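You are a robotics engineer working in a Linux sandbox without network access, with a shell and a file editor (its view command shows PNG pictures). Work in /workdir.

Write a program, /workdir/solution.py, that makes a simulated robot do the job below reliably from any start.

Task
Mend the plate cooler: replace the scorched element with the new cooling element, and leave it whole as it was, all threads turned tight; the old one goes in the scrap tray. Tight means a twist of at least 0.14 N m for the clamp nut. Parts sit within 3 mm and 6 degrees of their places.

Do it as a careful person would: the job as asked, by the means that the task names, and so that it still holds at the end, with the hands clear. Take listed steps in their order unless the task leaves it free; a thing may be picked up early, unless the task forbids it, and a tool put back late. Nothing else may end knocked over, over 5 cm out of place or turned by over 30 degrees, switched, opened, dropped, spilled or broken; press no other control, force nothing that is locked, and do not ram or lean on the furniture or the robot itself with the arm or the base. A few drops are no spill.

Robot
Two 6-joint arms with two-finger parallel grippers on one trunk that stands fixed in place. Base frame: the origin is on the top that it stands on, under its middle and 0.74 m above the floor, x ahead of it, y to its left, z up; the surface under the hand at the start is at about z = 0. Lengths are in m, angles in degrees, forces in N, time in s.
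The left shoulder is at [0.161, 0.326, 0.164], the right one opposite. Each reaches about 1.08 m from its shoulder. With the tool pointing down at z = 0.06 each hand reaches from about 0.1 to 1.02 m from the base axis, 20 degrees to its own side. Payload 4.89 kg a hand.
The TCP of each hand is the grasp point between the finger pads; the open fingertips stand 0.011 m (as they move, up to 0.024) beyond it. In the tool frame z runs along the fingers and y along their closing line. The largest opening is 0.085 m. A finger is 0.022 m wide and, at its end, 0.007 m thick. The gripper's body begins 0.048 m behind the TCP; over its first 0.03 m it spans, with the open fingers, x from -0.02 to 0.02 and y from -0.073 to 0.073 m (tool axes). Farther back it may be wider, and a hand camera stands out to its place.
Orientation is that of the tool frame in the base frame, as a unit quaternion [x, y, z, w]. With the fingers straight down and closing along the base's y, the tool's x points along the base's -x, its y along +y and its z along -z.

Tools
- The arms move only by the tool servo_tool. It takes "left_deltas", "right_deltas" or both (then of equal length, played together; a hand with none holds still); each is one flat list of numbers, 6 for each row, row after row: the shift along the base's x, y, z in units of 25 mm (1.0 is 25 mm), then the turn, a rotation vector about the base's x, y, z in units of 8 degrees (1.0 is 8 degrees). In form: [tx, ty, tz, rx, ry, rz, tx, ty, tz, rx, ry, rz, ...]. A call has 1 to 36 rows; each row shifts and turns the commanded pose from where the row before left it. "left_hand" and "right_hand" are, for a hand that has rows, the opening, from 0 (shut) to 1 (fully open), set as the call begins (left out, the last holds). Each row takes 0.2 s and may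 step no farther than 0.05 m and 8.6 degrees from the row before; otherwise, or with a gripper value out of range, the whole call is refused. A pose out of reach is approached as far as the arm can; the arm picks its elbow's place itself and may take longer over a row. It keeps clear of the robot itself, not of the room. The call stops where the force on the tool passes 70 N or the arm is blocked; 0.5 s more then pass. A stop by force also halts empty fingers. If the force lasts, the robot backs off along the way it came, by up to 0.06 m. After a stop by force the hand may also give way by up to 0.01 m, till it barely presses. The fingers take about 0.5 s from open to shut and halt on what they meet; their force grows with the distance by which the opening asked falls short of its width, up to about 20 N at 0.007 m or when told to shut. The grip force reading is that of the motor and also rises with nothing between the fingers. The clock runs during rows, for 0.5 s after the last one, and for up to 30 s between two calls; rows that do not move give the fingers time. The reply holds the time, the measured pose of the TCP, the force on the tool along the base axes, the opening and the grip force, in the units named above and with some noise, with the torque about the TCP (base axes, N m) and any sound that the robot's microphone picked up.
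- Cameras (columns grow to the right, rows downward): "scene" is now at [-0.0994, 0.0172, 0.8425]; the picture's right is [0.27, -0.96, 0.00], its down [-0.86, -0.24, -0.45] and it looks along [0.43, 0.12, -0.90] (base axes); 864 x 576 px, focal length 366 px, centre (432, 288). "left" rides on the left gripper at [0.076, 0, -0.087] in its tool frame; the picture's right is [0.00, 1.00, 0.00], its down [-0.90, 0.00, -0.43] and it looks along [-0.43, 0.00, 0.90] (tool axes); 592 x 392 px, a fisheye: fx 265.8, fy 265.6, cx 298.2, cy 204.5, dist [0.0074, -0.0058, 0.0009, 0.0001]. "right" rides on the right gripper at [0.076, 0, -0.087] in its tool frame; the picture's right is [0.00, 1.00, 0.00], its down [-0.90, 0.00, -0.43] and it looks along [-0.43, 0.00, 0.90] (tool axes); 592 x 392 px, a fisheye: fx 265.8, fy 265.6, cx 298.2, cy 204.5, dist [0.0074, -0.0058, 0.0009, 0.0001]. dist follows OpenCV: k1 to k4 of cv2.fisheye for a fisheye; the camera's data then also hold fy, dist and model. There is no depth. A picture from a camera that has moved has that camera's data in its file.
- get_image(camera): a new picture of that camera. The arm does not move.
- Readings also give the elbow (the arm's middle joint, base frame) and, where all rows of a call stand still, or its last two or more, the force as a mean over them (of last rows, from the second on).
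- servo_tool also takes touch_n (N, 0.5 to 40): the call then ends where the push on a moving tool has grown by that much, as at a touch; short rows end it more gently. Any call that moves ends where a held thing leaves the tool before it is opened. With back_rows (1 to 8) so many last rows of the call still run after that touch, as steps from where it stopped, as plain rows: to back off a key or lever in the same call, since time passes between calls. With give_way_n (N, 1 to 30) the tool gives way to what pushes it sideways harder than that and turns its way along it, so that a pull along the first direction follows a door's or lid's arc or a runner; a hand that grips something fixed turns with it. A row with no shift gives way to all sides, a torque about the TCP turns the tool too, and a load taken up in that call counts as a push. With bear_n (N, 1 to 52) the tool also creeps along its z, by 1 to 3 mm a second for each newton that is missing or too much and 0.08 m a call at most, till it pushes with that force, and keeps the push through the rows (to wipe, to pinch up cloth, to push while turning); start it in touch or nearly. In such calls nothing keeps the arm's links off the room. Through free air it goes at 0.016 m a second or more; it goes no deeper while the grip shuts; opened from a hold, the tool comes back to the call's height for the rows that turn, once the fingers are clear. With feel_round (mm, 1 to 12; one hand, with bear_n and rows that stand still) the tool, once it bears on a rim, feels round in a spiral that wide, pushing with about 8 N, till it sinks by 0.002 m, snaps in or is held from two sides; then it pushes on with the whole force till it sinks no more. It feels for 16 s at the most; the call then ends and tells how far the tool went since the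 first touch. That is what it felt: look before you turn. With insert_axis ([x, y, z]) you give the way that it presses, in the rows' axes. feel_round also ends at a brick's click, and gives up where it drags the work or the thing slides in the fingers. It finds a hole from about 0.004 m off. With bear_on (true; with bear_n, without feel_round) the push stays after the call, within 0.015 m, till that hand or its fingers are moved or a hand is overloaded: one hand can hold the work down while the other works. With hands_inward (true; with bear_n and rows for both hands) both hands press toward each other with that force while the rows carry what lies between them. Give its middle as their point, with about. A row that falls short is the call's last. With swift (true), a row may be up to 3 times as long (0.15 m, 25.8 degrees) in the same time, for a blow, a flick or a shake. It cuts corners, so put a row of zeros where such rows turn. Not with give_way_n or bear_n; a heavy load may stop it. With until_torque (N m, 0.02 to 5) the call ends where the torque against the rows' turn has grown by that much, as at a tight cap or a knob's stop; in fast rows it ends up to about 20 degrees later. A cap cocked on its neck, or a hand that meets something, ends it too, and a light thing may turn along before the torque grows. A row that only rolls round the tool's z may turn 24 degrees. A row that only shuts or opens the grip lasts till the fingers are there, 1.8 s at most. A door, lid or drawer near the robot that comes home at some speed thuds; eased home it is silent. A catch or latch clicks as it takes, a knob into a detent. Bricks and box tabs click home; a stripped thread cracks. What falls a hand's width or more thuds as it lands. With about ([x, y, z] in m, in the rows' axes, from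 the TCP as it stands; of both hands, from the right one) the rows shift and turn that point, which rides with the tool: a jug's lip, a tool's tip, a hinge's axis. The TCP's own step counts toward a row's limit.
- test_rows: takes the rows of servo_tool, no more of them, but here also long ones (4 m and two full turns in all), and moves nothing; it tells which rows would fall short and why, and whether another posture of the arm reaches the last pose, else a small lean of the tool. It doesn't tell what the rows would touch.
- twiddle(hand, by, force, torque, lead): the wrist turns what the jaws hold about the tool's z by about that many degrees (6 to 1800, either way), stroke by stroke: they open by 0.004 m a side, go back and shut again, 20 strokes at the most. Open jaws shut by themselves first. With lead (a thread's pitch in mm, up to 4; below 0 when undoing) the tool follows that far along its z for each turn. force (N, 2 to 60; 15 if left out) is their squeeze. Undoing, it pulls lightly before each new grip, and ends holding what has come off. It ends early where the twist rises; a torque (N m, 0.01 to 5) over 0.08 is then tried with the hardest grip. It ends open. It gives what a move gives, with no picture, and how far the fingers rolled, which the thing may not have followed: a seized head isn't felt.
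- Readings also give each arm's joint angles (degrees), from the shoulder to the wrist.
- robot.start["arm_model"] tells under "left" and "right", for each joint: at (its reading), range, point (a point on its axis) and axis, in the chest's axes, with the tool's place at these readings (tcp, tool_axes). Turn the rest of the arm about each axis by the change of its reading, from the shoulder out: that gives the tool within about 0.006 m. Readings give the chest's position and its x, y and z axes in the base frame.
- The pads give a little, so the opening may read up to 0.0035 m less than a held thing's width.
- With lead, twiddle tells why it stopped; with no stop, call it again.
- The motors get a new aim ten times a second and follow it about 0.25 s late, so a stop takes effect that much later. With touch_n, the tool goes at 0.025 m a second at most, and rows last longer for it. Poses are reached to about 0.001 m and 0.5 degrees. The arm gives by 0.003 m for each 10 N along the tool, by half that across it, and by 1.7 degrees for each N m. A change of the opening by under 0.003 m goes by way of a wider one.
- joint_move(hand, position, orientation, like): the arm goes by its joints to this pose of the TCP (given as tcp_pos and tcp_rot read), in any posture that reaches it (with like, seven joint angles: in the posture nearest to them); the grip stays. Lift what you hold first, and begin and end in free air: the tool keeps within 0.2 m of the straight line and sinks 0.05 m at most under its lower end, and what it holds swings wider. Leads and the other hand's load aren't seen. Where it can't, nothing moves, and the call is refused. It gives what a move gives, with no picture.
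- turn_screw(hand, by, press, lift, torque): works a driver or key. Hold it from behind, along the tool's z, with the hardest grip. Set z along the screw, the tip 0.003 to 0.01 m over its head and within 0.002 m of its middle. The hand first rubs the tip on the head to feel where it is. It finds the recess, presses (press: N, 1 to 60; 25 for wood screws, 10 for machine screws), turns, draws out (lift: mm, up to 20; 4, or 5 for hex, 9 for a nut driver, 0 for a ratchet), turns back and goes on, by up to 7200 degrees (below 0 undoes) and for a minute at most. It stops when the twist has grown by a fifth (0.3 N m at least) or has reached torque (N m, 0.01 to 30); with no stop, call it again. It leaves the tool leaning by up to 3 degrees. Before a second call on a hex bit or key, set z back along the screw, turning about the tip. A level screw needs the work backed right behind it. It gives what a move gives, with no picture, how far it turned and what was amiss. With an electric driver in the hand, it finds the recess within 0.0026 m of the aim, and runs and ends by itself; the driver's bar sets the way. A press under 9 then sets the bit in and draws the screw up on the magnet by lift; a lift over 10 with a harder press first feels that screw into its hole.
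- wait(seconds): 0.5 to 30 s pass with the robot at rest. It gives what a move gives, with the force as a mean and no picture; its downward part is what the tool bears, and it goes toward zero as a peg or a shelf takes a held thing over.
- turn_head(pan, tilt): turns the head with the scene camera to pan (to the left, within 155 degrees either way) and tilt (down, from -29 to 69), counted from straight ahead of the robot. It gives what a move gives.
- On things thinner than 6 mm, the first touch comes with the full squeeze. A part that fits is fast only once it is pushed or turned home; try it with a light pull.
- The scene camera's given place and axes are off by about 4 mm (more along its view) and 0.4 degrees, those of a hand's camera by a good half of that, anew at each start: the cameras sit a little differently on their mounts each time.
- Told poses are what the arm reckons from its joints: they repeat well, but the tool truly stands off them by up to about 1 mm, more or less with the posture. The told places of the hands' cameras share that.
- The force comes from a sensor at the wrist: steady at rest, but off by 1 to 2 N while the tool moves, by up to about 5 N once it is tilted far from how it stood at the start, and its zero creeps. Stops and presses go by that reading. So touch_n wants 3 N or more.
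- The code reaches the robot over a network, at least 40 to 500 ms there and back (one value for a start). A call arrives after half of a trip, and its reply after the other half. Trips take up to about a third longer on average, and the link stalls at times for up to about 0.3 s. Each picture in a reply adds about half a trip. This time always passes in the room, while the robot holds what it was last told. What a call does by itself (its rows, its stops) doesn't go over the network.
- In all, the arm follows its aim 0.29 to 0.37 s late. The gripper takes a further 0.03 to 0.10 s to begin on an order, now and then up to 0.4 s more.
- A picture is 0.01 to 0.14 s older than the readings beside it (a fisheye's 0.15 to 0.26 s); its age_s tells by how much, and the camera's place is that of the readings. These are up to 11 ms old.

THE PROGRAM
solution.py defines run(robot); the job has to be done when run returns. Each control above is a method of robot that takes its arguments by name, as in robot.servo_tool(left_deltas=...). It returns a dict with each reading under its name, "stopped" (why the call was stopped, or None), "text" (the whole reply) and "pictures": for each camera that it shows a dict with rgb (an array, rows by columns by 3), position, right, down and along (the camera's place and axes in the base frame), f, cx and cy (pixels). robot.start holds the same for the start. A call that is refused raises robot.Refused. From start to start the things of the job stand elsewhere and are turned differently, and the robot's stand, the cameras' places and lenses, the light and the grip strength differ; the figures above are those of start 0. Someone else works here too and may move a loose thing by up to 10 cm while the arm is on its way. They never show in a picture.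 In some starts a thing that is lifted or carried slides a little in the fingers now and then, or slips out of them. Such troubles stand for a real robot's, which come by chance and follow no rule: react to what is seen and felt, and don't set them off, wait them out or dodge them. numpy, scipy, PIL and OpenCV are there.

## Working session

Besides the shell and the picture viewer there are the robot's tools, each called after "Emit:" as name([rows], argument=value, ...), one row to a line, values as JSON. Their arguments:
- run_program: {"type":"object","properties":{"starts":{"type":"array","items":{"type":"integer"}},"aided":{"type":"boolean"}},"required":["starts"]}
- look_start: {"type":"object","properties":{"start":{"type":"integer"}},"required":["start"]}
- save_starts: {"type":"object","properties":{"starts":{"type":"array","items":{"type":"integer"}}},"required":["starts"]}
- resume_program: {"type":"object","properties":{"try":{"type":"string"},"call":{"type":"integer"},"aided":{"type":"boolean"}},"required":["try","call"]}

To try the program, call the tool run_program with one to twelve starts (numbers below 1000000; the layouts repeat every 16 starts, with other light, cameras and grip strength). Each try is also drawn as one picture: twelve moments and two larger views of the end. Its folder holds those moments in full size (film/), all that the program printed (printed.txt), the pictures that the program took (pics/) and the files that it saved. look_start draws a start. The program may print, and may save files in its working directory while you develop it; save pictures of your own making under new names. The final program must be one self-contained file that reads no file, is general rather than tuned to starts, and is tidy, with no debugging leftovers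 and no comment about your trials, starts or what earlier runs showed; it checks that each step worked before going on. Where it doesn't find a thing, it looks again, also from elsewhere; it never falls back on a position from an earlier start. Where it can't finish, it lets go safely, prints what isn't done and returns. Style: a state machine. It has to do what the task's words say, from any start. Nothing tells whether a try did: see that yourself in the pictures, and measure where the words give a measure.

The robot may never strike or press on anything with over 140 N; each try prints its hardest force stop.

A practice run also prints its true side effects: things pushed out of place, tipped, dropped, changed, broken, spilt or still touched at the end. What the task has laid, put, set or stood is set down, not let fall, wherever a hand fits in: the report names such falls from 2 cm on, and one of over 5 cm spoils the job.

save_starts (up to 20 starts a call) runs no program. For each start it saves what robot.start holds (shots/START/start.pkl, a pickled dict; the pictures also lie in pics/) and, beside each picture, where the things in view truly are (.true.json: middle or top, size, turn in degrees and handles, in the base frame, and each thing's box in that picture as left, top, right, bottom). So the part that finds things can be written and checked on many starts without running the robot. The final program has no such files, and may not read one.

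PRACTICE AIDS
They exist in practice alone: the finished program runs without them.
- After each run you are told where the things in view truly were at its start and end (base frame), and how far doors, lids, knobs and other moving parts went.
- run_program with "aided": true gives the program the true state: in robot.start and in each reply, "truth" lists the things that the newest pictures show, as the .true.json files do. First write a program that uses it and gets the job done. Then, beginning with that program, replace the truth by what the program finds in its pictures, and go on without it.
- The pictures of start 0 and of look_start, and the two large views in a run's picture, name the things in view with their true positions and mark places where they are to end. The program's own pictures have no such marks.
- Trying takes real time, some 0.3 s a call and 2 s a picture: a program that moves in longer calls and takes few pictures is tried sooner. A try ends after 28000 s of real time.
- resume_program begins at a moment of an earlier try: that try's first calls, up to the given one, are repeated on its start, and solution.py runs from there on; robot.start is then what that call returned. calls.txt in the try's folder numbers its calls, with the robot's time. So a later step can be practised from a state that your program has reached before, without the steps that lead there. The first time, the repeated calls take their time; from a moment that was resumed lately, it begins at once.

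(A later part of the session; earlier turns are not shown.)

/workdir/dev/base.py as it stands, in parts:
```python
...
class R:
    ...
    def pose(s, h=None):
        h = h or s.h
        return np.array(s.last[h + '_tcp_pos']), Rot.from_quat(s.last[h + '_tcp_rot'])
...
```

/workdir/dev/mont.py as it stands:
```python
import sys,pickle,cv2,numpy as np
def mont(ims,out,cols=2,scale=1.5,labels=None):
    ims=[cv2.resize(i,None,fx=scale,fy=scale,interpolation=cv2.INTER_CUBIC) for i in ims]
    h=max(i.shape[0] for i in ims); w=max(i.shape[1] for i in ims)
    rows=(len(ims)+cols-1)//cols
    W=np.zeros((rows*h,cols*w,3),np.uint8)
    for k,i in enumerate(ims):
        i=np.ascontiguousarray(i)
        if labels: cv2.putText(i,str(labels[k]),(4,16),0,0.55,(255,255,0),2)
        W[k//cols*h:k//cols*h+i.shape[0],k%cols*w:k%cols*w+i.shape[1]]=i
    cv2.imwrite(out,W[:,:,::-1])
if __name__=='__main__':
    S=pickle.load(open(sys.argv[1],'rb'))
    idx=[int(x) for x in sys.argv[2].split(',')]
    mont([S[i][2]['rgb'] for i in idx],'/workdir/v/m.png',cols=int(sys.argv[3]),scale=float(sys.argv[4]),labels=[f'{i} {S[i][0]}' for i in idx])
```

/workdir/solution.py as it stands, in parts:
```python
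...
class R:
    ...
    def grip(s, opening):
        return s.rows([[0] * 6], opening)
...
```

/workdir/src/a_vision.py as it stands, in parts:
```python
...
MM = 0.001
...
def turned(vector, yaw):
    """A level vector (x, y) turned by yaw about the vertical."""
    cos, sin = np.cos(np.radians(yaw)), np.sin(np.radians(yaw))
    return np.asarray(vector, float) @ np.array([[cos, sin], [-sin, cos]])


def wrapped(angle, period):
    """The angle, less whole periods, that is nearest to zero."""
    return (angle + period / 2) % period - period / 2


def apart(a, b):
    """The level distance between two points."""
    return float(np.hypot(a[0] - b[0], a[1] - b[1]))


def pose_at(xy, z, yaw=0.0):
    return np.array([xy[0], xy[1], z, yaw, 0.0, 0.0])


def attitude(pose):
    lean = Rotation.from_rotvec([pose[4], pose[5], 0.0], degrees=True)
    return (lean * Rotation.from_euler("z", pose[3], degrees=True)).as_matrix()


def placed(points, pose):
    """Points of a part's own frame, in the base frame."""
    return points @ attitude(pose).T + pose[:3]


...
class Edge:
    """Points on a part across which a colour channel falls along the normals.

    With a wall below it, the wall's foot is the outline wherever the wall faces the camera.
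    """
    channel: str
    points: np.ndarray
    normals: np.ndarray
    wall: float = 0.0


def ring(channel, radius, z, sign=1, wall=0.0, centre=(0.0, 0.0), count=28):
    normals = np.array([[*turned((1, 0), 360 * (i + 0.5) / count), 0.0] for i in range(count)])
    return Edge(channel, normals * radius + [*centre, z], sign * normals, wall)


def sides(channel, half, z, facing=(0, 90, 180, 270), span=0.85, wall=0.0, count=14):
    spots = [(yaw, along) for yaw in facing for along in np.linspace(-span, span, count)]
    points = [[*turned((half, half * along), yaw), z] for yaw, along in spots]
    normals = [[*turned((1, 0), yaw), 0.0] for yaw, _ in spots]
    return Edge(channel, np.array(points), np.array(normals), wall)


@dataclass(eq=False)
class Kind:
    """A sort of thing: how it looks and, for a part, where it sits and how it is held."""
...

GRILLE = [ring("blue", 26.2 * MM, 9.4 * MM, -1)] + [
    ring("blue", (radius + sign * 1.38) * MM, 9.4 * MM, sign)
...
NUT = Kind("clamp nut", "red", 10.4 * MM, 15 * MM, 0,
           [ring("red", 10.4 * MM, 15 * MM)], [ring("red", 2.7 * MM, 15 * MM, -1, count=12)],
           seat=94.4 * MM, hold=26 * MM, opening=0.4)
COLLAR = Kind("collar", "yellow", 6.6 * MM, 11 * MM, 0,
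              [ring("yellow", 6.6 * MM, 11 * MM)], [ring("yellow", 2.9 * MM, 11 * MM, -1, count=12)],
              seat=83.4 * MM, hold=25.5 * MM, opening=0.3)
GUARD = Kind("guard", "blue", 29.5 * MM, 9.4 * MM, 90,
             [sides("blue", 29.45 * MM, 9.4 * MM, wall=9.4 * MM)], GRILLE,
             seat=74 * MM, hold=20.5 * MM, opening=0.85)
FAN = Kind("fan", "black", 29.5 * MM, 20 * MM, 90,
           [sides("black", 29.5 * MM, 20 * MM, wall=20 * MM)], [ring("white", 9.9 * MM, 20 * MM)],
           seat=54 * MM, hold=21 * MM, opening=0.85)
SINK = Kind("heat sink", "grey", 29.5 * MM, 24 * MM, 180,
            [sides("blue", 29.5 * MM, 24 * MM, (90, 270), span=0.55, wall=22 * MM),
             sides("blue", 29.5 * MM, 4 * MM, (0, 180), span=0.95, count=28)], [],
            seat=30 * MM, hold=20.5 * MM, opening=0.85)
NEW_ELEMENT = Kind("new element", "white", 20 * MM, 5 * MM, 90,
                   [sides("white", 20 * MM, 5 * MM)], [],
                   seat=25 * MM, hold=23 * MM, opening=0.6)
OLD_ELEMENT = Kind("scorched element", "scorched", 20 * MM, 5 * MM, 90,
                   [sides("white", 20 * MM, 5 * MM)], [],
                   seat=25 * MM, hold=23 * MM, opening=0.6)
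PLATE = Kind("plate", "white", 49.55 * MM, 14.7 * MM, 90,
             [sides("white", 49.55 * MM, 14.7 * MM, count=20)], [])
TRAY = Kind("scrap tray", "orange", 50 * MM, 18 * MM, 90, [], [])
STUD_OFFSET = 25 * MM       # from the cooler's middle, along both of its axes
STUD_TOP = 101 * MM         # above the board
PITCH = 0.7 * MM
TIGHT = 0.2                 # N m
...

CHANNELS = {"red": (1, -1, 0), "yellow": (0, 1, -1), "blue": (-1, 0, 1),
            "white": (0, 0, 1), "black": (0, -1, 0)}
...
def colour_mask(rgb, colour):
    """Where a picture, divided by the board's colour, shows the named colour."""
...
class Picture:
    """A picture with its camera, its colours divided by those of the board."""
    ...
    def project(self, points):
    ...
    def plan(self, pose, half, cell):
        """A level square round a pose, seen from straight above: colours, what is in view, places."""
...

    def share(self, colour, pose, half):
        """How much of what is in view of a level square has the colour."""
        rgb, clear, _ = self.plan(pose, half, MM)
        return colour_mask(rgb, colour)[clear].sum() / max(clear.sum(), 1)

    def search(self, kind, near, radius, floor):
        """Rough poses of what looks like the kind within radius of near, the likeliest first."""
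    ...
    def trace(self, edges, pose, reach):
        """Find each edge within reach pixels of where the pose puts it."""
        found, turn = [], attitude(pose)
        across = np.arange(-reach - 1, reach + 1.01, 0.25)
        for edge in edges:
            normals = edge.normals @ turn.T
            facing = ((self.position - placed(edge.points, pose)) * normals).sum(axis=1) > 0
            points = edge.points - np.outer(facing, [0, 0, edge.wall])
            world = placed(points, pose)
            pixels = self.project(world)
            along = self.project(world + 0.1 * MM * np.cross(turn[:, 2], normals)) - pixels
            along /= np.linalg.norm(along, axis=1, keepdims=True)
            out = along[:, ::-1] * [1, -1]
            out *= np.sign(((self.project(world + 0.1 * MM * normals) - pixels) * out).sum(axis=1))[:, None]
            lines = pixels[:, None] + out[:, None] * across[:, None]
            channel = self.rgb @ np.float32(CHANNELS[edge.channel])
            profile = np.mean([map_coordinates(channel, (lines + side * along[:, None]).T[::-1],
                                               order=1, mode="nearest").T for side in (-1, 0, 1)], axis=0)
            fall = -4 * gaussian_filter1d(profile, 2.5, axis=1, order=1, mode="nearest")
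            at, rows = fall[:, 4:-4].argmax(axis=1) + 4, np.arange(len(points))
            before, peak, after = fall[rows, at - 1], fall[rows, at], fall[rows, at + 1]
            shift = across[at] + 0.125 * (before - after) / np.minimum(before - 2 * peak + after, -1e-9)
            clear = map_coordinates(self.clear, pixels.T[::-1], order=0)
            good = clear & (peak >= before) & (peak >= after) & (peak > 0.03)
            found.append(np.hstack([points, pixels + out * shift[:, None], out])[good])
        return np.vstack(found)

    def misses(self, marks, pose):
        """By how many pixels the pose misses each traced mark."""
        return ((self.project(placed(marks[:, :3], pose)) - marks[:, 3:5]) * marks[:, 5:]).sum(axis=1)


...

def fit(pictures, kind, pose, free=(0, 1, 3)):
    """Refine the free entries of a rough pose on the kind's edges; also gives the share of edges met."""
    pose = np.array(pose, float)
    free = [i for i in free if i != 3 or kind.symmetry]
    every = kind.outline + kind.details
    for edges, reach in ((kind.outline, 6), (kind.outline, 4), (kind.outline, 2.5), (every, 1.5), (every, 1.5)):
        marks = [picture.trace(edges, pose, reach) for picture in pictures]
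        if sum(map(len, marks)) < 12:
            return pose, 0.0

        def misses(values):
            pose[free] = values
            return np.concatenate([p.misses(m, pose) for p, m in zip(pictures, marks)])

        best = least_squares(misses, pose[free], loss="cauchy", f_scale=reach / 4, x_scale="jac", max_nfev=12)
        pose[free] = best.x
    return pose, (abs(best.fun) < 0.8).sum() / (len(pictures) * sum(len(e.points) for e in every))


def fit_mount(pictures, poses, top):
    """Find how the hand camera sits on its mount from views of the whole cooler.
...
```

```bash
cd /workdir; python - <<'E'
import re
s=open('src/a_vision.py').read()
s=s.replace('''    With a wall below it, the wall's foot is the outline wherever the wall faces the camera.
    """
    channel: str
    points: np.ndarray
    normals: np.ndarray
    wall: float = 0.0


def ring(channel, radius, z, sign=1, wall=0.0, centre=(0.0, 0.0), count=28):
    normals = np.array([[*turned((1, 0), 360 * (i + 0.5) / count), 0.0] for i in range(count)])
    return Edge(channel, normals * radius + [*centre, z], sign * normals, wall)
''','''    With a wall below it, the wall's foot is the outline wherever the wall faces the camera.
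    A round edge tells nothing about the part's yaw.
    """
    channel: str
    points: np.ndarray
    normals: np.ndarray
    wall: float = 0.0
    round: bool = False


def ring(channel, radius, z, sign=1, count=28):
    normals = np.array([[*turned((1, 0), 360 * (i + 0.5) / count), 0.0] for i in range(count)])
    return Edge(channel, normals * radius + [0, 0, z], sign * normals, round=True)
''')
s=s.replace('''        found, turn = [], attitude(pose)
        across = np.arange(-reach - 1, reach + 1.01, 0.25)
        for edge in edges:
            normals = edge.normals @ turn.T
            facing = ((self.position - placed(edge.points, pose)) * normals).sum(axis=1) > 0
            points = edge.points - np.outer(facing, [0, 0, edge.wall])
            world = placed(points, pose)
''','''        found = []
        across = np.arange(-reach - 1, reach + 1.01, 0.25)
        for edge in edges:
            turn = attitude(unturned(pose) if edge.round else pose)
            normals = edge.normals @ turn.T
            facing = ((self.position - edge.points @ turn.T - pose[:3]) * normals).sum(axis=1) > 0
            points = edge.points - np.outer(facing, [0, 0, edge.wall])
            world = points @ turn.T + pose[:3]
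''')
s=s.replace('''found.append(np.hstack([points, pixels + out * shift[:, None], out])[good])''','''found.append(np.column_stack([points, pixels + out * shift[:, None], out,
                                          np.full(len(points), edge.round)])[good])''')
s=s.replace('''        return ((self.project(placed(marks[:, :3], pose)) - marks[:, 3:5]) * marks[:, 5:]).sum(axis=1)''','''        points, pixels, out, is_round = np.split(marks, [3, 5, 7], axis=1)
        world = np.where(is_round, placed(points, unturned(pose)), placed(points, pose))
        return ((self.project(world) - pixels) * out).sum(axis=1)''')
s=s.replace('''def attitude(pose):''','''def unturned(pose):
    return pose * [1, 1, 1, 0, 1, 1]


def attitude(pose):''')
s=s.replace('"blue": (-1, 0, 1),','"blue": (-1, 0, 0.75),')
open('src/a_vision.py','w').write(s)
E
python dev/t5.py | grep -v scene | cut -c1-190
cat > dev/t6.py <<'E'
import sys,pickle,time; sys.path.insert(0,'src')
from a_vision import *
np.set_printoptions(suppress=True,precision=2,linewidth=200)
K=np.array([1000,1000,1000,1,1,1])
for f,st,L in (('007_start5',5,((8,NUT),(11,NUT),(16,COLLAR),(20,COLLAR),(26,GUARD),(32,FAN),(38,SINK))),('007_start0',0,((8,NUT),(11,NUT),(16,COLLAR),(20,COLLAR),(26,GUARD),(32,FAN),(38,SINK))),('008_start5',5,((10,SINK),(15,FAN),(20,GUARD),(25,COLLAR),(35,NUT)))):
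    S=pickle.load(open(f'runs/{f}/shots.pkl','rb')); m,b=pickle.load(open(f'dev/cal_{st}.pkl','rb'))
    for i,k in L:
        p=Picture(S[i][2],m,b); p.clear[:260]=S[i][2]['rgb'].max(2)[:260]>3; tcp=np.array(S[i][3]['right_tcp_pos'])
        c=p.search(k,tcp-[0.02,0,0],0.03,0.011)
        if not c: print(f,i,k.name,'none'); continue
        a=fit([p],k,c[0]); z=fit([p],k,c[0],(0,1,2,3))
        print(f,i,k.name,(c[0]*K)[[0,1,3]],(a[0]*K)[[0,1,3]],round(a[1],2),(z[0]*K)[:4],round(z[1],2),[t['centre'][:2] for t in S[i][3]['truth'] if 'centre' in t and apart(t['centre'],a[0])<0.01])
E
python dev/t6.py
```

```text
  high [159.41 137.02 106.41] [300.16 168.06  80.95  -0.88   0.     0.  ] 0.88 tray [array([269.81, -49.79,  11.  ,   0.  ])] el [array([265.16, 356.63,  20.  ,   0.  ]), array([270.16, 197.
  sup [0.91 0.85 0.84 0.9  0.85 0.9  0.81 0.9  0.87 0.91]
  mount [ 1.03 -1.14 -3.99  0.32 -0.25  0.04] [298.93 169.72  10.7    0.09   0.     0.  ] 0.22 2.7
  plate [array([-0.13, -0.24, -0.09,  0.81]), array([ 0.28,  0.01, -0.2 ,  0.82]), array([ 0.06,  0.48, -0.19,  0.8 ]), array([-0.51, -0.07, -0.21,  0.81])]
  el [(array([263.55, 360.51,  19.29,  -0.07,   0.  ,   0.  ]), np.float64(1.0)), (array([263.58, 359.81,  19.52,  -0.02,   0.07,  -0.74]), np.float64(0.75))]
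  high [168.16 145.43 115.62] [299.02 168.32  85.02   0.18   0.     0.  ] 0.88 tray [array([173.75, 193.59,  11.  ,  15.  ])] el [array([264.74, 360.46,  20.  ,   0.  ]), array([268.74, 199.
  sup [0.88 0.84 0.83 0.86 0.84 0.87 0.82 0.86 0.85 0.9 ]
  mount [-0.03  0.45  1.35  0.08 -0.27  0.13] [299.92 169.33  11.4   -0.02   0.     0.  ] 0.199 2.6
  plate [array([ 0.49, -0.32,  0.01,  0.8 ]), array([ 0.28,  0.34, -0.05,  0.8 ]), array([ 0.28,  0.1 , -0.01,  0.8 ]), array([ 0.03, -0.09, -0.06,  0.81])]
  el [(array([265.  , 359.19,  20.41,   0.09,   0.  ,   0.  ]), np.float64(1.0)), (array([265.02, 359.17,  20.5 ,   0.05,  -0.16,  -1.07]), np.float64(1.0))]
  high [170.44 152.34 119.87] [295.42 119.88  85.88  -0.07   0.     0.  ] 0.9 tray [array([265.06, -99.77,  11.  ,   0.  ])] el [array([259.7 , 311.31,  20.  ,   0.  ]), array([264.34, 150.2
  sup [0.9  0.86 0.87 0.88 0.85 0.87 0.83 0.87 0.84 0.9 ]
  mount [-1.06  1.6   2.04  0.43 -0.29  0.08] [299.57 119.96  11.6    0.15   0.     0.  ] 0.198 2.6
  plate [array([ 0.13, -0.15, -0.08,  0.8 ]), array([ 0.38, -0.1 , -0.27,  0.82]), array([ 0.32,  0.27, -0.09,  0.8 ]), array([-0.24, -0.04, -0.33,  0.81])]
  el [(array([264.64, 310.11,  20.45,   0.02,   0.  ,   0.  ]), np.float64(1.0)), (array([264.68, 310.07,  20.32,   0.  ,  -0.16,  -2.86]), np.float64(1.0))]
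  high [179.   160.75 128.38] [249.95 117.95  84.32   0.52   0.     0.  ] 0.85 tray [array([ 219.59, -101.7 ,   11.  ,    0.  ])] el [array([214.24, 307.95,  20.  ,   0.  ]), array([218.88, 
  sup [0.87 0.81 0.83 0.84 0.84 0.84 0.83 0.8  0.84 0.85]
  mount [-0.16 -0.5   0.21  0.08 -0.22 -0.03] [249.92 119.08  11.1    0.15   0.     0.  ] 0.184 2.4
  plate [array([-0.11, -0.15, -0.1 ,  0.81]), array([ 0.16, -0.12, -0.26,  0.8 ]), array([ 0.23, -0.03, -0.15,  0.79]), array([ 0.08,  0.21, -0.3 ,  0.8 ])]
  el [(array([215.25, 309.14,  20.64,  -0.  ,   0.  ,   0.  ]), np.float64(1.0)), (array([215.22, 309.14,  20.46,   0.03,  -0.4 ,  -0.67]), np.float64(1.0))]
  high [181.7  157.68 120.71] [301.05 169.12  78.55   0.63   0.     0.  ] 0.84 tray [array([270.69, -46.95,  11.  ,   0.  ])] el [array([266.05, 356.98,  20.  ,   0.  ]), array([271.53, 198.
  sup [0.87 0.84 0.82 0.87 0.83 0.86 0.78 0.84 0.81 0.9 ]
  mount [ 0.51  1.88 -6.45 -0.06 -0.17 -0.16] [299.49 170.35  12.     0.05   0.     0.  ] 0.197 2.6
  plate [array([ 0.29,  0.01, -0.16,  0.8 ]), array([-0.01,  0.09, -0.27,  0.81]), array([ 0.36,  0.42, -0.14,  0.8 ]), array([ 0.21, -0.09, -0.24,  0.8 ])]
  el [(array([264.97, 360.58,  21.69,  -0.2 ,   0.  ,   0.  ]), np.float64(1.0)), (array([264.92, 360.45,  20.64,  -0.24,   0.2 ,  -0.83]), np.float64(0.99))]
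  high [172.9  154.94 124.66] [301.31 170.63  83.55   0.28   0.     0.  ] 0.85 tray [array([270.95, -47.23,  11.  ,   0.  ])] el [array([267.02, 362.06,  20.  ,   0.  ]), array([270.36, 201.
  sup [0.81 0.81 0.85 0.85 0.86 0.85 0.82 0.85 0.83 0.88]
  mount [ 0.83  0.24 -1.05 -0.04  0.12  0.2 ] [300.42 170.55  11.6    0.02   0.     0.  ] 0.213 2.5
  plate [array([-0.1 , -0.11, -0.02,  0.8 ]), array([ 0.13,  0.03, -0.11,  0.8 ]), array([ 0.63, -0.06, -0.05,  0.8 ]), array([ 0.06, -0.2 , -0.18,  0.8 ])]
  el [(array([265.05, 360.83,  20.71,  -0.21,   0.  ,   0.  ]), np.float64(1.0)), (array([265.13, 360.71,  20.51,  -0.28,  -0.23,  -3.18]), np.float64(0.99))]
007_start5 8 clamp nut [391.6 -11.6   0. ] [391.01 -11.35   0.  ] 0.85 [391.44 -11.37  10.     0.  ] 0.85 [[0.391, -0.011]]
007_start5 11 clamp nut [331.27 -11.77   0.  ] [330.63 -11.56   0.  ] 0.82 [331.23 -11.59   9.6    0.  ] 0.82 [[0.331, -0.011]]
007_start5 16 collar [392.  -80.1   0. ] [390.8  -80.36   0.  ] 0.88 [392.03 -80.42   8.12   0.  ] 0.9 [[0.391, -0.08]]
007_start5 20 collar [332.2 -80.2   0. ] [331.03 -80.38   0.  ] 0.85 [332.27 -80.39   8.08   0.  ] 0.88 [[0.331, -0.08]]
007_start5 26 guard [ 381.15 -180.6     0.  ] [ 380.38 -180.77    0.16] 0.83 [ 380.43 -180.77   10.89    0.15] 0.83 [[0.381, -0.18]]
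007_start5 32 fan [383.41 270.     0.  ] [381.72 269.46   0.03] 0.99 [381.7  269.46  11.08   0.04] 0.96 [[0.381, 0.27]]
007_start5 38 heat sink [377.94 388.65   0.  ] [353.85 388.65  -0.  ] 0.0 [353.95 388.65  11.    -0.  ] 0.0 []
007_start0 8 clamp nut [440.93  38.93   0.  ] [440.16  38.93   0.  ] 0.98 [440.9   38.89   9.33   0.  ] 1.0 [[0.441, 0.039]]
007_start0 11 clamp nut [382.   39.3   0. ] [380.71  39.44   0.  ] 1.0 [381.43  39.42   9.33   0.  ] 1.0 [[0.382, 0.04]]
007_start0 16 collar [441.1 -30.4   0. ] [440.25 -30.12   0.  ] 0.88 [441.27 -30.13   8.72   0.  ] 0.9 [[0.442, -0.03]]
007_start0 20 collar [380.  -30.1   0. ] [379.26 -30.09   0.  ] 0.8 [380.68 -30.09   7.64   0.  ] 0.92 [[0.381, -0.03]]
007_start0 26 guard [ 429.6 -130.2    0. ] [ 429.08 -130.55    0.36] 0.9 [ 429.06 -130.55   11.05    0.36] 0.9 [[0.431, -0.13]]
007_start0 32 fan [431.55 318.55   0.  ] [429.52 319.39   0.22] 0.83 [429.51 319.39  11.04   0.23] 0.85 [[0.431, 0.32]]
007_start0 38 heat sink [409.19 403.9    0.  ] [425.93 403.87  -0.02] 0.29 [416.76 403.9   11.    -0.  ] 0.33 []
008_start5 10 heat sink [377.64 389.65   0.  ] [383.82 389.65  -0.  ] 0.19 [383.79 389.65  11.    -0.  ] 0.19 [[0.38, 0.39]]
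008_start5 15 fan [382.61 269.6    0.  ] [381.45 269.46   0.06] 0.93 [381.56 269.46  10.67   0.03] 0.95 [[0.381, 0.27]]
008_start5 20 guard [ 380.95 -181.81    0.  ] [ 380.27 -181.07    0.15] 0.84 [ 380.26 -181.08   11.03    0.15] 0.83 [[0.381, -0.18]]
008_start5 25 collar [331.4 -80.6   0. ] [330.72 -80.34   0.  ] 0.88 [332.15 -80.34   7.63   0.  ] 0.88 [[0.331, -0.08]]
008_start5 35 clamp nut [331.4 -12.2   0. ] [330.59 -11.75   0.  ] 0.9 [331.26 -11.78   9.45   0.  ] 1.0 [[0.331, -0.011]]
```

```bash
cd /workdir; python - <<'E'
s=open('src/a_vision.py').read()
a=s.index('def sides('); b=s.index('@dataclass(eq=False)\nclass Kind')
s=s[:a]+'''def sides(channel, half, z, facing=(0, 90, 180, 270), along=None, wall=0.0):
    """Straight edges at half from the middle, with points at the given places along each."""
    along = np.linspace(-0.85, 0.85, 16) * half if along is None else along
    points = [[*turned((half, place), yaw), z] for yaw in facing for place in along]
    normals = [[*turned((1, 0), yaw), 0.0] for yaw in facing for _ in along]
    return Edge(channel, np.array(points), np.array(normals), wall)


'''+s[b:]
a=s.index('SINK = Kind('); b=s.index('NEW_ELEMENT = Kind')
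s=s[:a]+'''SINK = Kind("heat sink", "grey", 29.5 * MM, 24 * MM, 180,
            [sides("white", 29.5 * MM, 24 * MM, (90, 270), np.linspace(-16, 16, 12) * MM),
             sides("white", 29.5 * MM, 4 * MM, (0, 180), FIN_PITCH * np.array([-4.7, -4.2, -3.7, 3.7, 4.2, 4.7])),
             sides("white", 29.5 * MM, 4 * MM, (0, 180), FIN_PITCH * np.arange(-2.5, 3)),
             sides("white", 29.5 * MM, 24 * MM, (0, 180), FIN_PITCH * np.arange(-3, 4))],
            [sides("white", FIN_PITCH * fin + 0.75 * MM, 24 * MM, (90, 270), np.linspace(-16, 16, 3) * MM)
             for fin in range(-4, 5)],
            seat=30 * MM, hold=20.5 * MM, opening=0.85)
'''+s[b:]
s=s.replace('GRILLE = [','FIN_PITCH = 5.76 * MM\nGRILLE = [')
s=s.replace('14.7 * MM, count=20)','14.7 * MM)')
s=s.replace('''        def misses(values):
            pose[free] = values
            return np.concatenate([p.misses(m, pose) for p, m in zip(pictures, marks)])

        best = least_squares(misses, pose[free], loss="cauchy", f_scale=reach / 4, x_scale="jac", max_nfev=12)
        pose[free] = best.x
    return pose, (abs(best.fun) < 0.8).sum() / (len(pictures) * sum(len(e.points) for e in every))''','''        def misses(step):
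            trial = pose + step @ strides
            return np.concatenate([0.1 * step] + [p.misses(m, trial) for p, m in zip(pictures, marks)])

        best = least_squares(misses, np.zeros(len(free)), loss="cauchy", f_scale=reach / 4, max_nfev=15)
        pose = pose + best.x @ strides
    met = (abs(best.fun[len(free):]) < 0.8).sum()
    return pose, met / (len(pictures) * sum(len(edge.points) for edge in every))''')
s=s.replace('''    pose = np.array(pose, float)
    free = [i for i in free if i != 3 or kind.symmetry]
''','''    free = [i for i in free if i != 3 or kind.symmetry]
    strides = np.diag([MM, MM, MM, 2.0, 2.0, 2.0])[free]
''')
open('src/a_vision.py','w').write(s)
E
python dev/t6.py | grep -i "sink\|fan"
cat > dev/t7.py <<'E'
import sys,pickle,time; sys.path.insert(0,'src'); sys.path.insert(0,'dev')
from a_vision import *
from mont import mont
np.set_printoptions(suppress=True,precision=2,linewidth=200)
def patch_mask(p,kind,pose,yaw):
    if kind.symmetry: rim=np.array([turned((sx*kind.half,sy*(kind.half-3*MM)),yaw) for sx in(-1,1) for sy in(-1,1)])
    else: rim=np.array([turned((kind.half,0),a) for a in range(0,360,20)])
    pts=np.array([[*(r+pose[:2]),pose[2]+z] for r in rim for z in (0,kind.height)])
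    m=np.zeros(p.rgb.shape[:2],np.uint8); cv2.fillConvexPoly(m,cv2.convexHull(np.round(p.project(pts)).astype(np.int32)),1)
    return cv2.erode(m,np.ones((3,3),np.uint8))
def feat(p):
    g=np.log(p.rgb.sum(2)+0.15); return cv2.GaussianBlur(g,(0,0),1.0)-cv2.GaussianBlur(g,(0,0),3.0)
ims=[]
for f,st,L in (('008_start5',5,((0,1,OLD_ELEMENT),(6,7,NEW_ELEMENT),(11,12,SINK),(16,17,FAN),(21,22,GUARD),(26,27,COLLAR),(31,32,COLLAR),(36,37,NUT),(39,40,NUT))),('007_start0',0,((13,14,COLLAR),(22,24,GUARD),(28,30,FAN),(34,36,SINK),(6,9,NUT)))):
    S=pickle.load(open(f'runs/{f}/shots.pkl','rb')); m,b=pickle.load(open(f'dev/cal_{st}.pkl','rb'))
    for i,j,k in L:
        p,q=Picture(S[i][2],m,b),Picture(S[j][2],m,b); tcp=np.array(S[i][3]['right_tcp_pos'])
        M=patch_mask(p,k,tcp-[0,0,k.hold],0); x,y,w,h=cv2.boundingRect(M); A,B=feat(p),feat(q); R=12
        r=cv2.matchTemplate(B[y-R:y+h+R,x-3:x+w+3],A[y:y+h,x:x+w],cv2.TM_CCOEFF_NORMED,mask=M[y:y+h,x:x+w].astype(np.float32))
        a,c=np.unravel_index(r.argmax(),r.shape); sub=0.5*(r[a-1,c]-r[a+1,c])/(r[a-1,c]-2*r[a,c]+r[a+1,c]) if 0<a<2*R else 0
        print(f,i,j,k.name,'dv %.2f du %d peak %.2f at0 %.2f'%(a-R+sub,c-3,r.max(),r[R,3]))
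        if st==5:
            for P in (p,q):
                im=(P.rgb*b*1.5).clip(0,255).astype(np.uint8); cs,_=cv2.findContours(M,0,1); cv2.drawContours(im,cs,-1,(0,255,0),1); ims.append(im[185:345,210:385])
mont(ims,'v/m.png',6,1.5)
E
python dev/t7.py
```

```text
007_start5 32 fan [383.41 270.     0.  ] [381.73 269.45   0.07] 0.99 [381.72 269.45  11.05   0.08] 0.98 [[0.381, 0.27]]
007_start5 38 heat sink [377.94 388.65   0.  ] [380.77 389.41   0.2 ] 0.97 [380.68 389.4   11.38   0.22] 0.97 [[0.38, 0.39]]
007_start0 32 fan [431.55 318.55   0.  ] [429.53 319.37   0.27] 0.85 [429.51 319.38  11.04   0.27] 0.86 [[0.431, 0.32]]
007_start0 38 heat sink [409.19 403.9    0.  ] [412.08 403.8   -0.01] 0.98 [412.19 403.8   10.68  -0.01] 0.97 [[0.413, 0.404]]
008_start5 10 heat sink [377.64 389.65   0.  ] [380.45 389.38   0.16] 0.91 [380.31 389.37  11.56   0.16] 0.91 [[0.38, 0.39]]
008_start5 15 fan [382.61 269.6    0.  ] [381.47 269.47   0.05] 0.91 [381.55 269.47  10.73   0.04] 0.95 [[0.381, 0.27]]
008_start5 0 1 scorched element dv -0.09 du 0 peak 0.91 at0 0.91
008_start5 6 7 new element dv 4.87 du -3 peak 0.62 at0 0.25
008_start5 11 12 heat sink dv -0.05 du 0 peak 0.86 at0 0.86
008_start5 16 17 fan dv 0.02 du 0 peak 0.56 at0 0.56
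008_start5 21 22 guard dv 0.11 du 0 peak 0.93 at0 0.93
008_start5 26 27 collar dv -0.16 du 0 peak 0.87 at0 0.87
008_start5 31 32 collar dv 0.20 du 0 peak 0.89 at0 0.89
008_start5 36 37 clamp nut dv 0.12 du 0 peak 0.61 at0 0.61
008_start5 39 40 clamp nut dv 6.92 du 0 peak 0.66 at0 -0.06
007_start0 13 14 collar dv -0.95 du 0 peak 0.19 at0 0.15
007_start0 22 24 guard dv -0.01 du 0 peak 0.96 at0 0.96
007_start0 28 30 fan dv 0.02 du 0 peak 0.67 at0 0.67
007_start0 34 36 heat sink dv 0.49 du 0 peak 0.77 at0 0.77
007_start0 6 9 clamp nut dv 2.57 du 0 peak 0.77 at0 0.42
```

View /workdir/v/m.png

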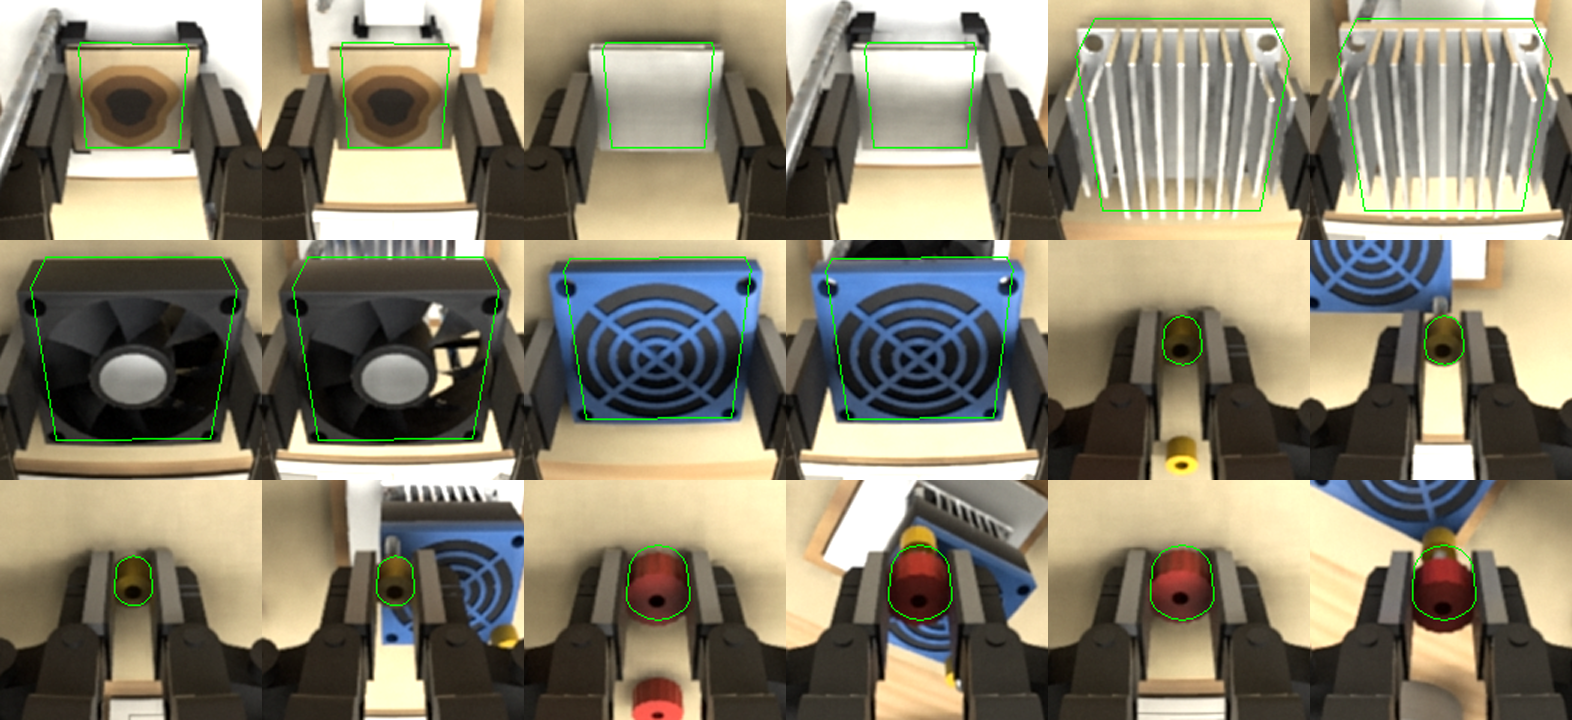

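```bash
cd /workdir; cat >> src/a_vision.py <<'E'


def slide(before, after, kind, pose):
    """By how many pixels a held part has moved between two pictures; pose is its pose in the first."""
    if kind.symmetry:
        rim = [(x * (kind.half + MM), y * (kind.half - 3 * MM)) for x in (-1, 1) for y in (-1, 1)]
    else:
        rim = [turned((kind.half - 0.5 * MM, 0), angle) for angle in range(0, 360, 20)]
    corners = before.project(placed(np.array([[*xy, z] for xy in rim for z in (0, kind.height)]), pose))
    mask = np.zeros(before.rgb.shape[:2], np.uint8)
    cv2.fillConvexPoly(mask, cv2.convexHull(np.round(corners).astype(np.int32)), 1)
    x, y, width, height = cv2.boundingRect(mask)
    first, second = (cv2.GaussianBlur(grey, (0, 0), 1) - cv2.GaussianBlur(grey, (0, 0), 3)
                     for grey in (np.log(picture.rgb.sum(axis=2) + 0.15) for picture in (before, after)))
    box, reach = np.s_[y:y + height, x:x + width], 12
    match = cv2.matchTemplate(second[y - reach:y + height + reach, x:x + width], first[box],
                              cv2.TM_CCOEFF_NORMED, mask=mask[box].astype(np.float32))[:, 0]
    at = match.argmax()
    if match[at] < 0.35 or at in (0, 2 * reach):
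        return float(reach)
    above, peak, below = match[at - 1:at + 2]
    return abs(at - reach + 0.5 * (above - below) / (above - 2 * peak + below))
E
cat > src/b_arm.py <<'E'


# ---------------------------------------------------------------- the arm

class Setback(Exception):
    """A step did not work, but may be tried again."""


class Slipped(Setback):
    """The held part has left the fingers."""


class Stuck(Exception):
    """The job cannot go on."""


FINGERS_DOWN = Rotation.from_quat([0, 1, 0, 0])
ROW_UNITS = np.array([25 * MM] * 3 + [8.0] * 3)
STILL = np.zeros(6)
FULL_OPENING = 85.3 * MM
CAMERA_BACK = 76 * MM       # at yaw 0 the hand camera rides this far toward -x of the TCP
REACH = 0.87                # from the arm's own base axis, with the fingers down


def fingertips(width):
    """How far the fingertips stand beyond the TCP at an opening."""
    return MM * np.interp(width / MM, [21.5, 40.5, 59.2, 85.3], [23.6, 22.2, 18.5, 10.4])


def hand_turn(yaw, pitch):
    return Rotation.from_euler("yz", [pitch, yaw], degrees=True) * FINGERS_DOWN


def base_axis(start, side):
    return np.add(start["chest position"], start["arm_model"][side]["point"][0])[:2]


def swing_left_arm_back(robot):
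    """Swing the left arm about its base, away from the work."""
    axis, start = base_axis(robot.start, "left"), np.array(robot.start["left_tcp_pos"])
    out = start[:2] - axis
    path = np.linspace([np.hypot(*out), np.degrees(np.arctan2(out[1], out[0])), start[2]], [0.42, 135, 0.38], 25)
    poses = [[*(axis + turned((radius, 0), bearing)), z, 0, 0, bearing] for radius, bearing, z in path]
    return robot.servo_tool(left_deltas=(np.diff(poses, axis=0) / ROW_UNITS).ravel().tolist())


class Arm:
    """The right arm. Rows are steps from the commanded pose, so that pose is kept track of."""

    def __init__(self, robot):
        self.robot, self.reading = robot, robot.start
        self.axis = base_axis(robot.start, "right")
        self.load = None        # the kind of thing that it carries
        self.pitch = 0.0
        self.resync()

    @property
    def position(self):
        return np.array(self.reading["right_tcp_pos"])

    @property
    def width(self):
        return self.reading["right_opening"]

    @property
    def pull(self):
        return -self.reading["right_wrist_force"][2]

    @property
    def heading(self):
        """The measured yaw, counted on through the whole range of the wrist."""
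        joints = self.reading["right_joint angles"]
        across = Rotation.from_quat(self.reading["right_tcp_rot"]).apply([0, 1, 0])
        rough = joints[0] - joints[6]
        return rough + wrapped(np.degrees(np.arctan2(-across[0], across[1])) - rough, 360)

    def yaw_limits(self):
        shoulder = self.reading["right_joint angles"][0]
        return shoulder - 162, shoulder + 162

    def reaches(self, xy):
        return 0.3 < apart(xy, self.axis) < REACH

    def resync(self):
        self.aim, self.yaw = self.position, self.heading
        self.turn = Rotation.from_quat(self.reading["right_tcp_rot"])

    def play(self, rows, opening=None, **options):
        """Play rows of (shift, turn). Tells whether one of the options ended them early."""
        rows = np.array(rows, float)
        if opening is not None:
            options["right_hand"] = opening
        for first in range(0, len(rows), 36):
            batch, start = rows[first:first + 36], self.aim
            self.reading = self.robot.servo_tool(right_deltas=(batch / ROW_UNITS).ravel().tolist(), **options)
            stop, shift = self.reading["stopped"] or "", batch[:, :3].sum(axis=0)
            if "row's line" in stop and shift.any():
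                self.aim = start + shift * ((self.position - start) @ shift) / (shift @ shift)
            elif stop or "bear_n" in options or np.linalg.norm(start + shift - self.position) > 8 * MM:
                self.resync()
            else:
                self.aim = start + shift
                self.yaw += batch[:, 5].sum()
                for row in batch:
                    self.turn = Rotation.from_rotvec(row[3:], degrees=True) * self.turn
            if self.load and self.width < 2 * self.load.half - 5 * MM:
                raise Slipped(f"the {self.load.name} has slipped out of the fingers")
            if stop and options.keys() & {"touch_n", "until_torque", "bear_n"}:
                return True
            if stop:
                raise Setback(stop)
        return False

    def move(self, target, yaw=None, step=0.03, settle=0, **options):
        """Go in a straight line, ending with the fingers straight down."""
        yaw = self.yaw if yaw is None else yaw
        askew = (self.turn * hand_turn(self.yaw, 0).inv()).as_rotvec(degrees=True)
        shift = np.asarray(target) - self.aim
        count = int(max(np.linalg.norm(shift) / step, (abs(yaw - self.yaw) + np.linalg.norm(askew)) / 8)) + 1
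        turns = [Rotation.from_rotvec(askew * (1 - done), degrees=True)
                 * hand_turn(self.yaw + done * (yaw - self.yaw), 0) for done in np.linspace(0, 1, count + 1)]
        rows = [[*shift / count, *(after * before.inv()).as_rotvec(degrees=True)]
                for before, after in zip(turns, turns[1:])]
        return self.play(rows + [STILL] * settle, **options)

    def level(self, z, **options):
        """Go straight up or down to a height."""
        return self.move([*self.aim[:2], z], **options)

    def touch_down(self, z, force=3):
        """Go down toward a height till something is met. Gives the height of that touch, or None."""
        return self.position[2] if self.level(z, step=3 * MM, touch_n=force) else None

    def roll(self, angle, wait=0, **options):
        count = int(abs(angle) / 23.9) + 1
        row = [0, 0, 0, *self.turn.apply([0, 0, -angle / count])]
        return self.play([STILL] * wait + [row] * count, **options)

    def grasp(self, kind, opening=0.0):
        """Shut the fingers and check that they have met something as wide as the kind."""
        self.play([STILL], opening)
        if not -2.5 * MM < self.width - 2 * kind.half < 1.5 * MM:
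            self.play([STILL], kind.opening)
            raise Setback(f"the fingers did not meet the {kind.name}")

    def release(self, kind):
        self.load = None
        self.play([STILL], kind.opening)

    def tighten(self):
        """Turn the nut between the fingers on. Tells whether it has become tight."""
        self.reading = self.robot.twiddle(hand="right", by=360, force=20, torque=TIGHT, lead=PITCH / MM)
        self.resync()
        return "torque asked for" in (self.reading["stopped"] or "")
E
cat > src/c_job.py <<'E'


# ---------------------------------------------------------------- the job

TRAVEL = 0.147              # the TCP above the board where a held part clears the whole cooler
OVERVIEW = 0.27
ASIDE = (0.40, -0.25, 0.33)  # where the right hand leaves the head camera's view free
TRIES = 14                  # states that one step of the plan may take


@dataclass(eq=False)
class Part:
    kind: Kind
    place: str              # fitted, started (a nut on its thread), hand, aside, tray or astray
    stud: int = 0           # 1 or -1 for a part that belongs on one stud
    pose: np.ndarray = None  # where it was last known to be


class Job:
    """The state machine. Each state does one thing, checks it and returns the next state."""

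    def __init__(self, robot):
        self.robot, self.arm = robot, Arm(robot)
        self.mount, self.board_colour = np.zeros(6), np.ones(3)
        self.cooler = None          # the pose of its underside; its z is the board's
        self.plate_offset = np.zeros(6)
        self.tray = None
        self.free = self.places = None  # a map of the bare board
        self.grip = None            # the held part's pose and picture as it was grasped, and its offset
        self.nuts = [Part(NUT, "fitted", stud) for stud in (-1, 1)]
        stack = self.nuts + [Part(COLLAR, "fitted", stud) for stud in (-1, 1)]
        stack += [Part(kind, "fitted") for kind in (GUARD, FAN, SINK)]
        self.old, self.new = Part(OLD_ELEMENT, "fitted"), Part(NEW_ELEMENT, "astray")
        self.parts = stack + [self.old, self.new]
        self.plan = [(part, "aside") for part in stack] + [(self.old, "tray"), (self.new, "fitted")]
        self.plan += [(part, "fitted") for part in reversed(stack)]
        self.tries = 0

    @property
    def part(self):
        return self.plan[0][0]

    @property
    def floor(self):
        return self.cooler[2]

    def run(self):
        state = self.make_room
        while state:
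            try:
                state = state()
            except Setback as setback:
                print(f"Trying again: {setback}.")
                if isinstance(setback, Slipped):
                    self.arm.load, self.part.place = None, "astray"
                    self.part.pose = pose_at(self.arm.position, self.floor, self.arm.yaw)
                state = self.next_step
            except (Stuck, self.robot.Refused) as trouble:
                print(f"Stopping: {trouble}.")
                state = self.give_up if state != self.give_up else None

    # ------------------------------------------------------------ getting about

    def travel(self, xy, yaw, height=TRAVEL, **options):
        """Go over everything to a place, and there to a height above the board."""
        cruise = self.floor + max(TRAVEL, height)
        if self.arm.aim[2] < self.floor + TRAVEL - 2 * MM:
            self.arm.level(self.floor + TRAVEL, step=0.015)
        self.arm.move([*xy[:2], cruise], yaw, **options)
        if height < TRAVEL:
            self.arm.level(self.floor + height, step=0.02)
        if apart(self.arm.position, xy) > 5 * MM:
            raise Setback("the hand does not reach the place")

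    def picture(self):
        self.arm.play([STILL])
        return Picture(self.robot.get_image(camera="right")["pictures"]["right"], self.mount, self.board_colour)

    def look_down_on(self, xy, yaw, height, **options):
        """A picture with the camera straight above a place, or as near to it as the arm reaches."""
        out = xy[:2] + turned((CAMERA_BACK, 0), yaw) - self.arm.axis
        out *= np.clip(np.hypot(*out), 0.35, REACH - 0.03) / np.hypot(*out)
        self.travel(self.arm.axis + out, yaw, height, **options)
        return self.picture()

    def probe(self, xy, top, leeway=6 * MM):
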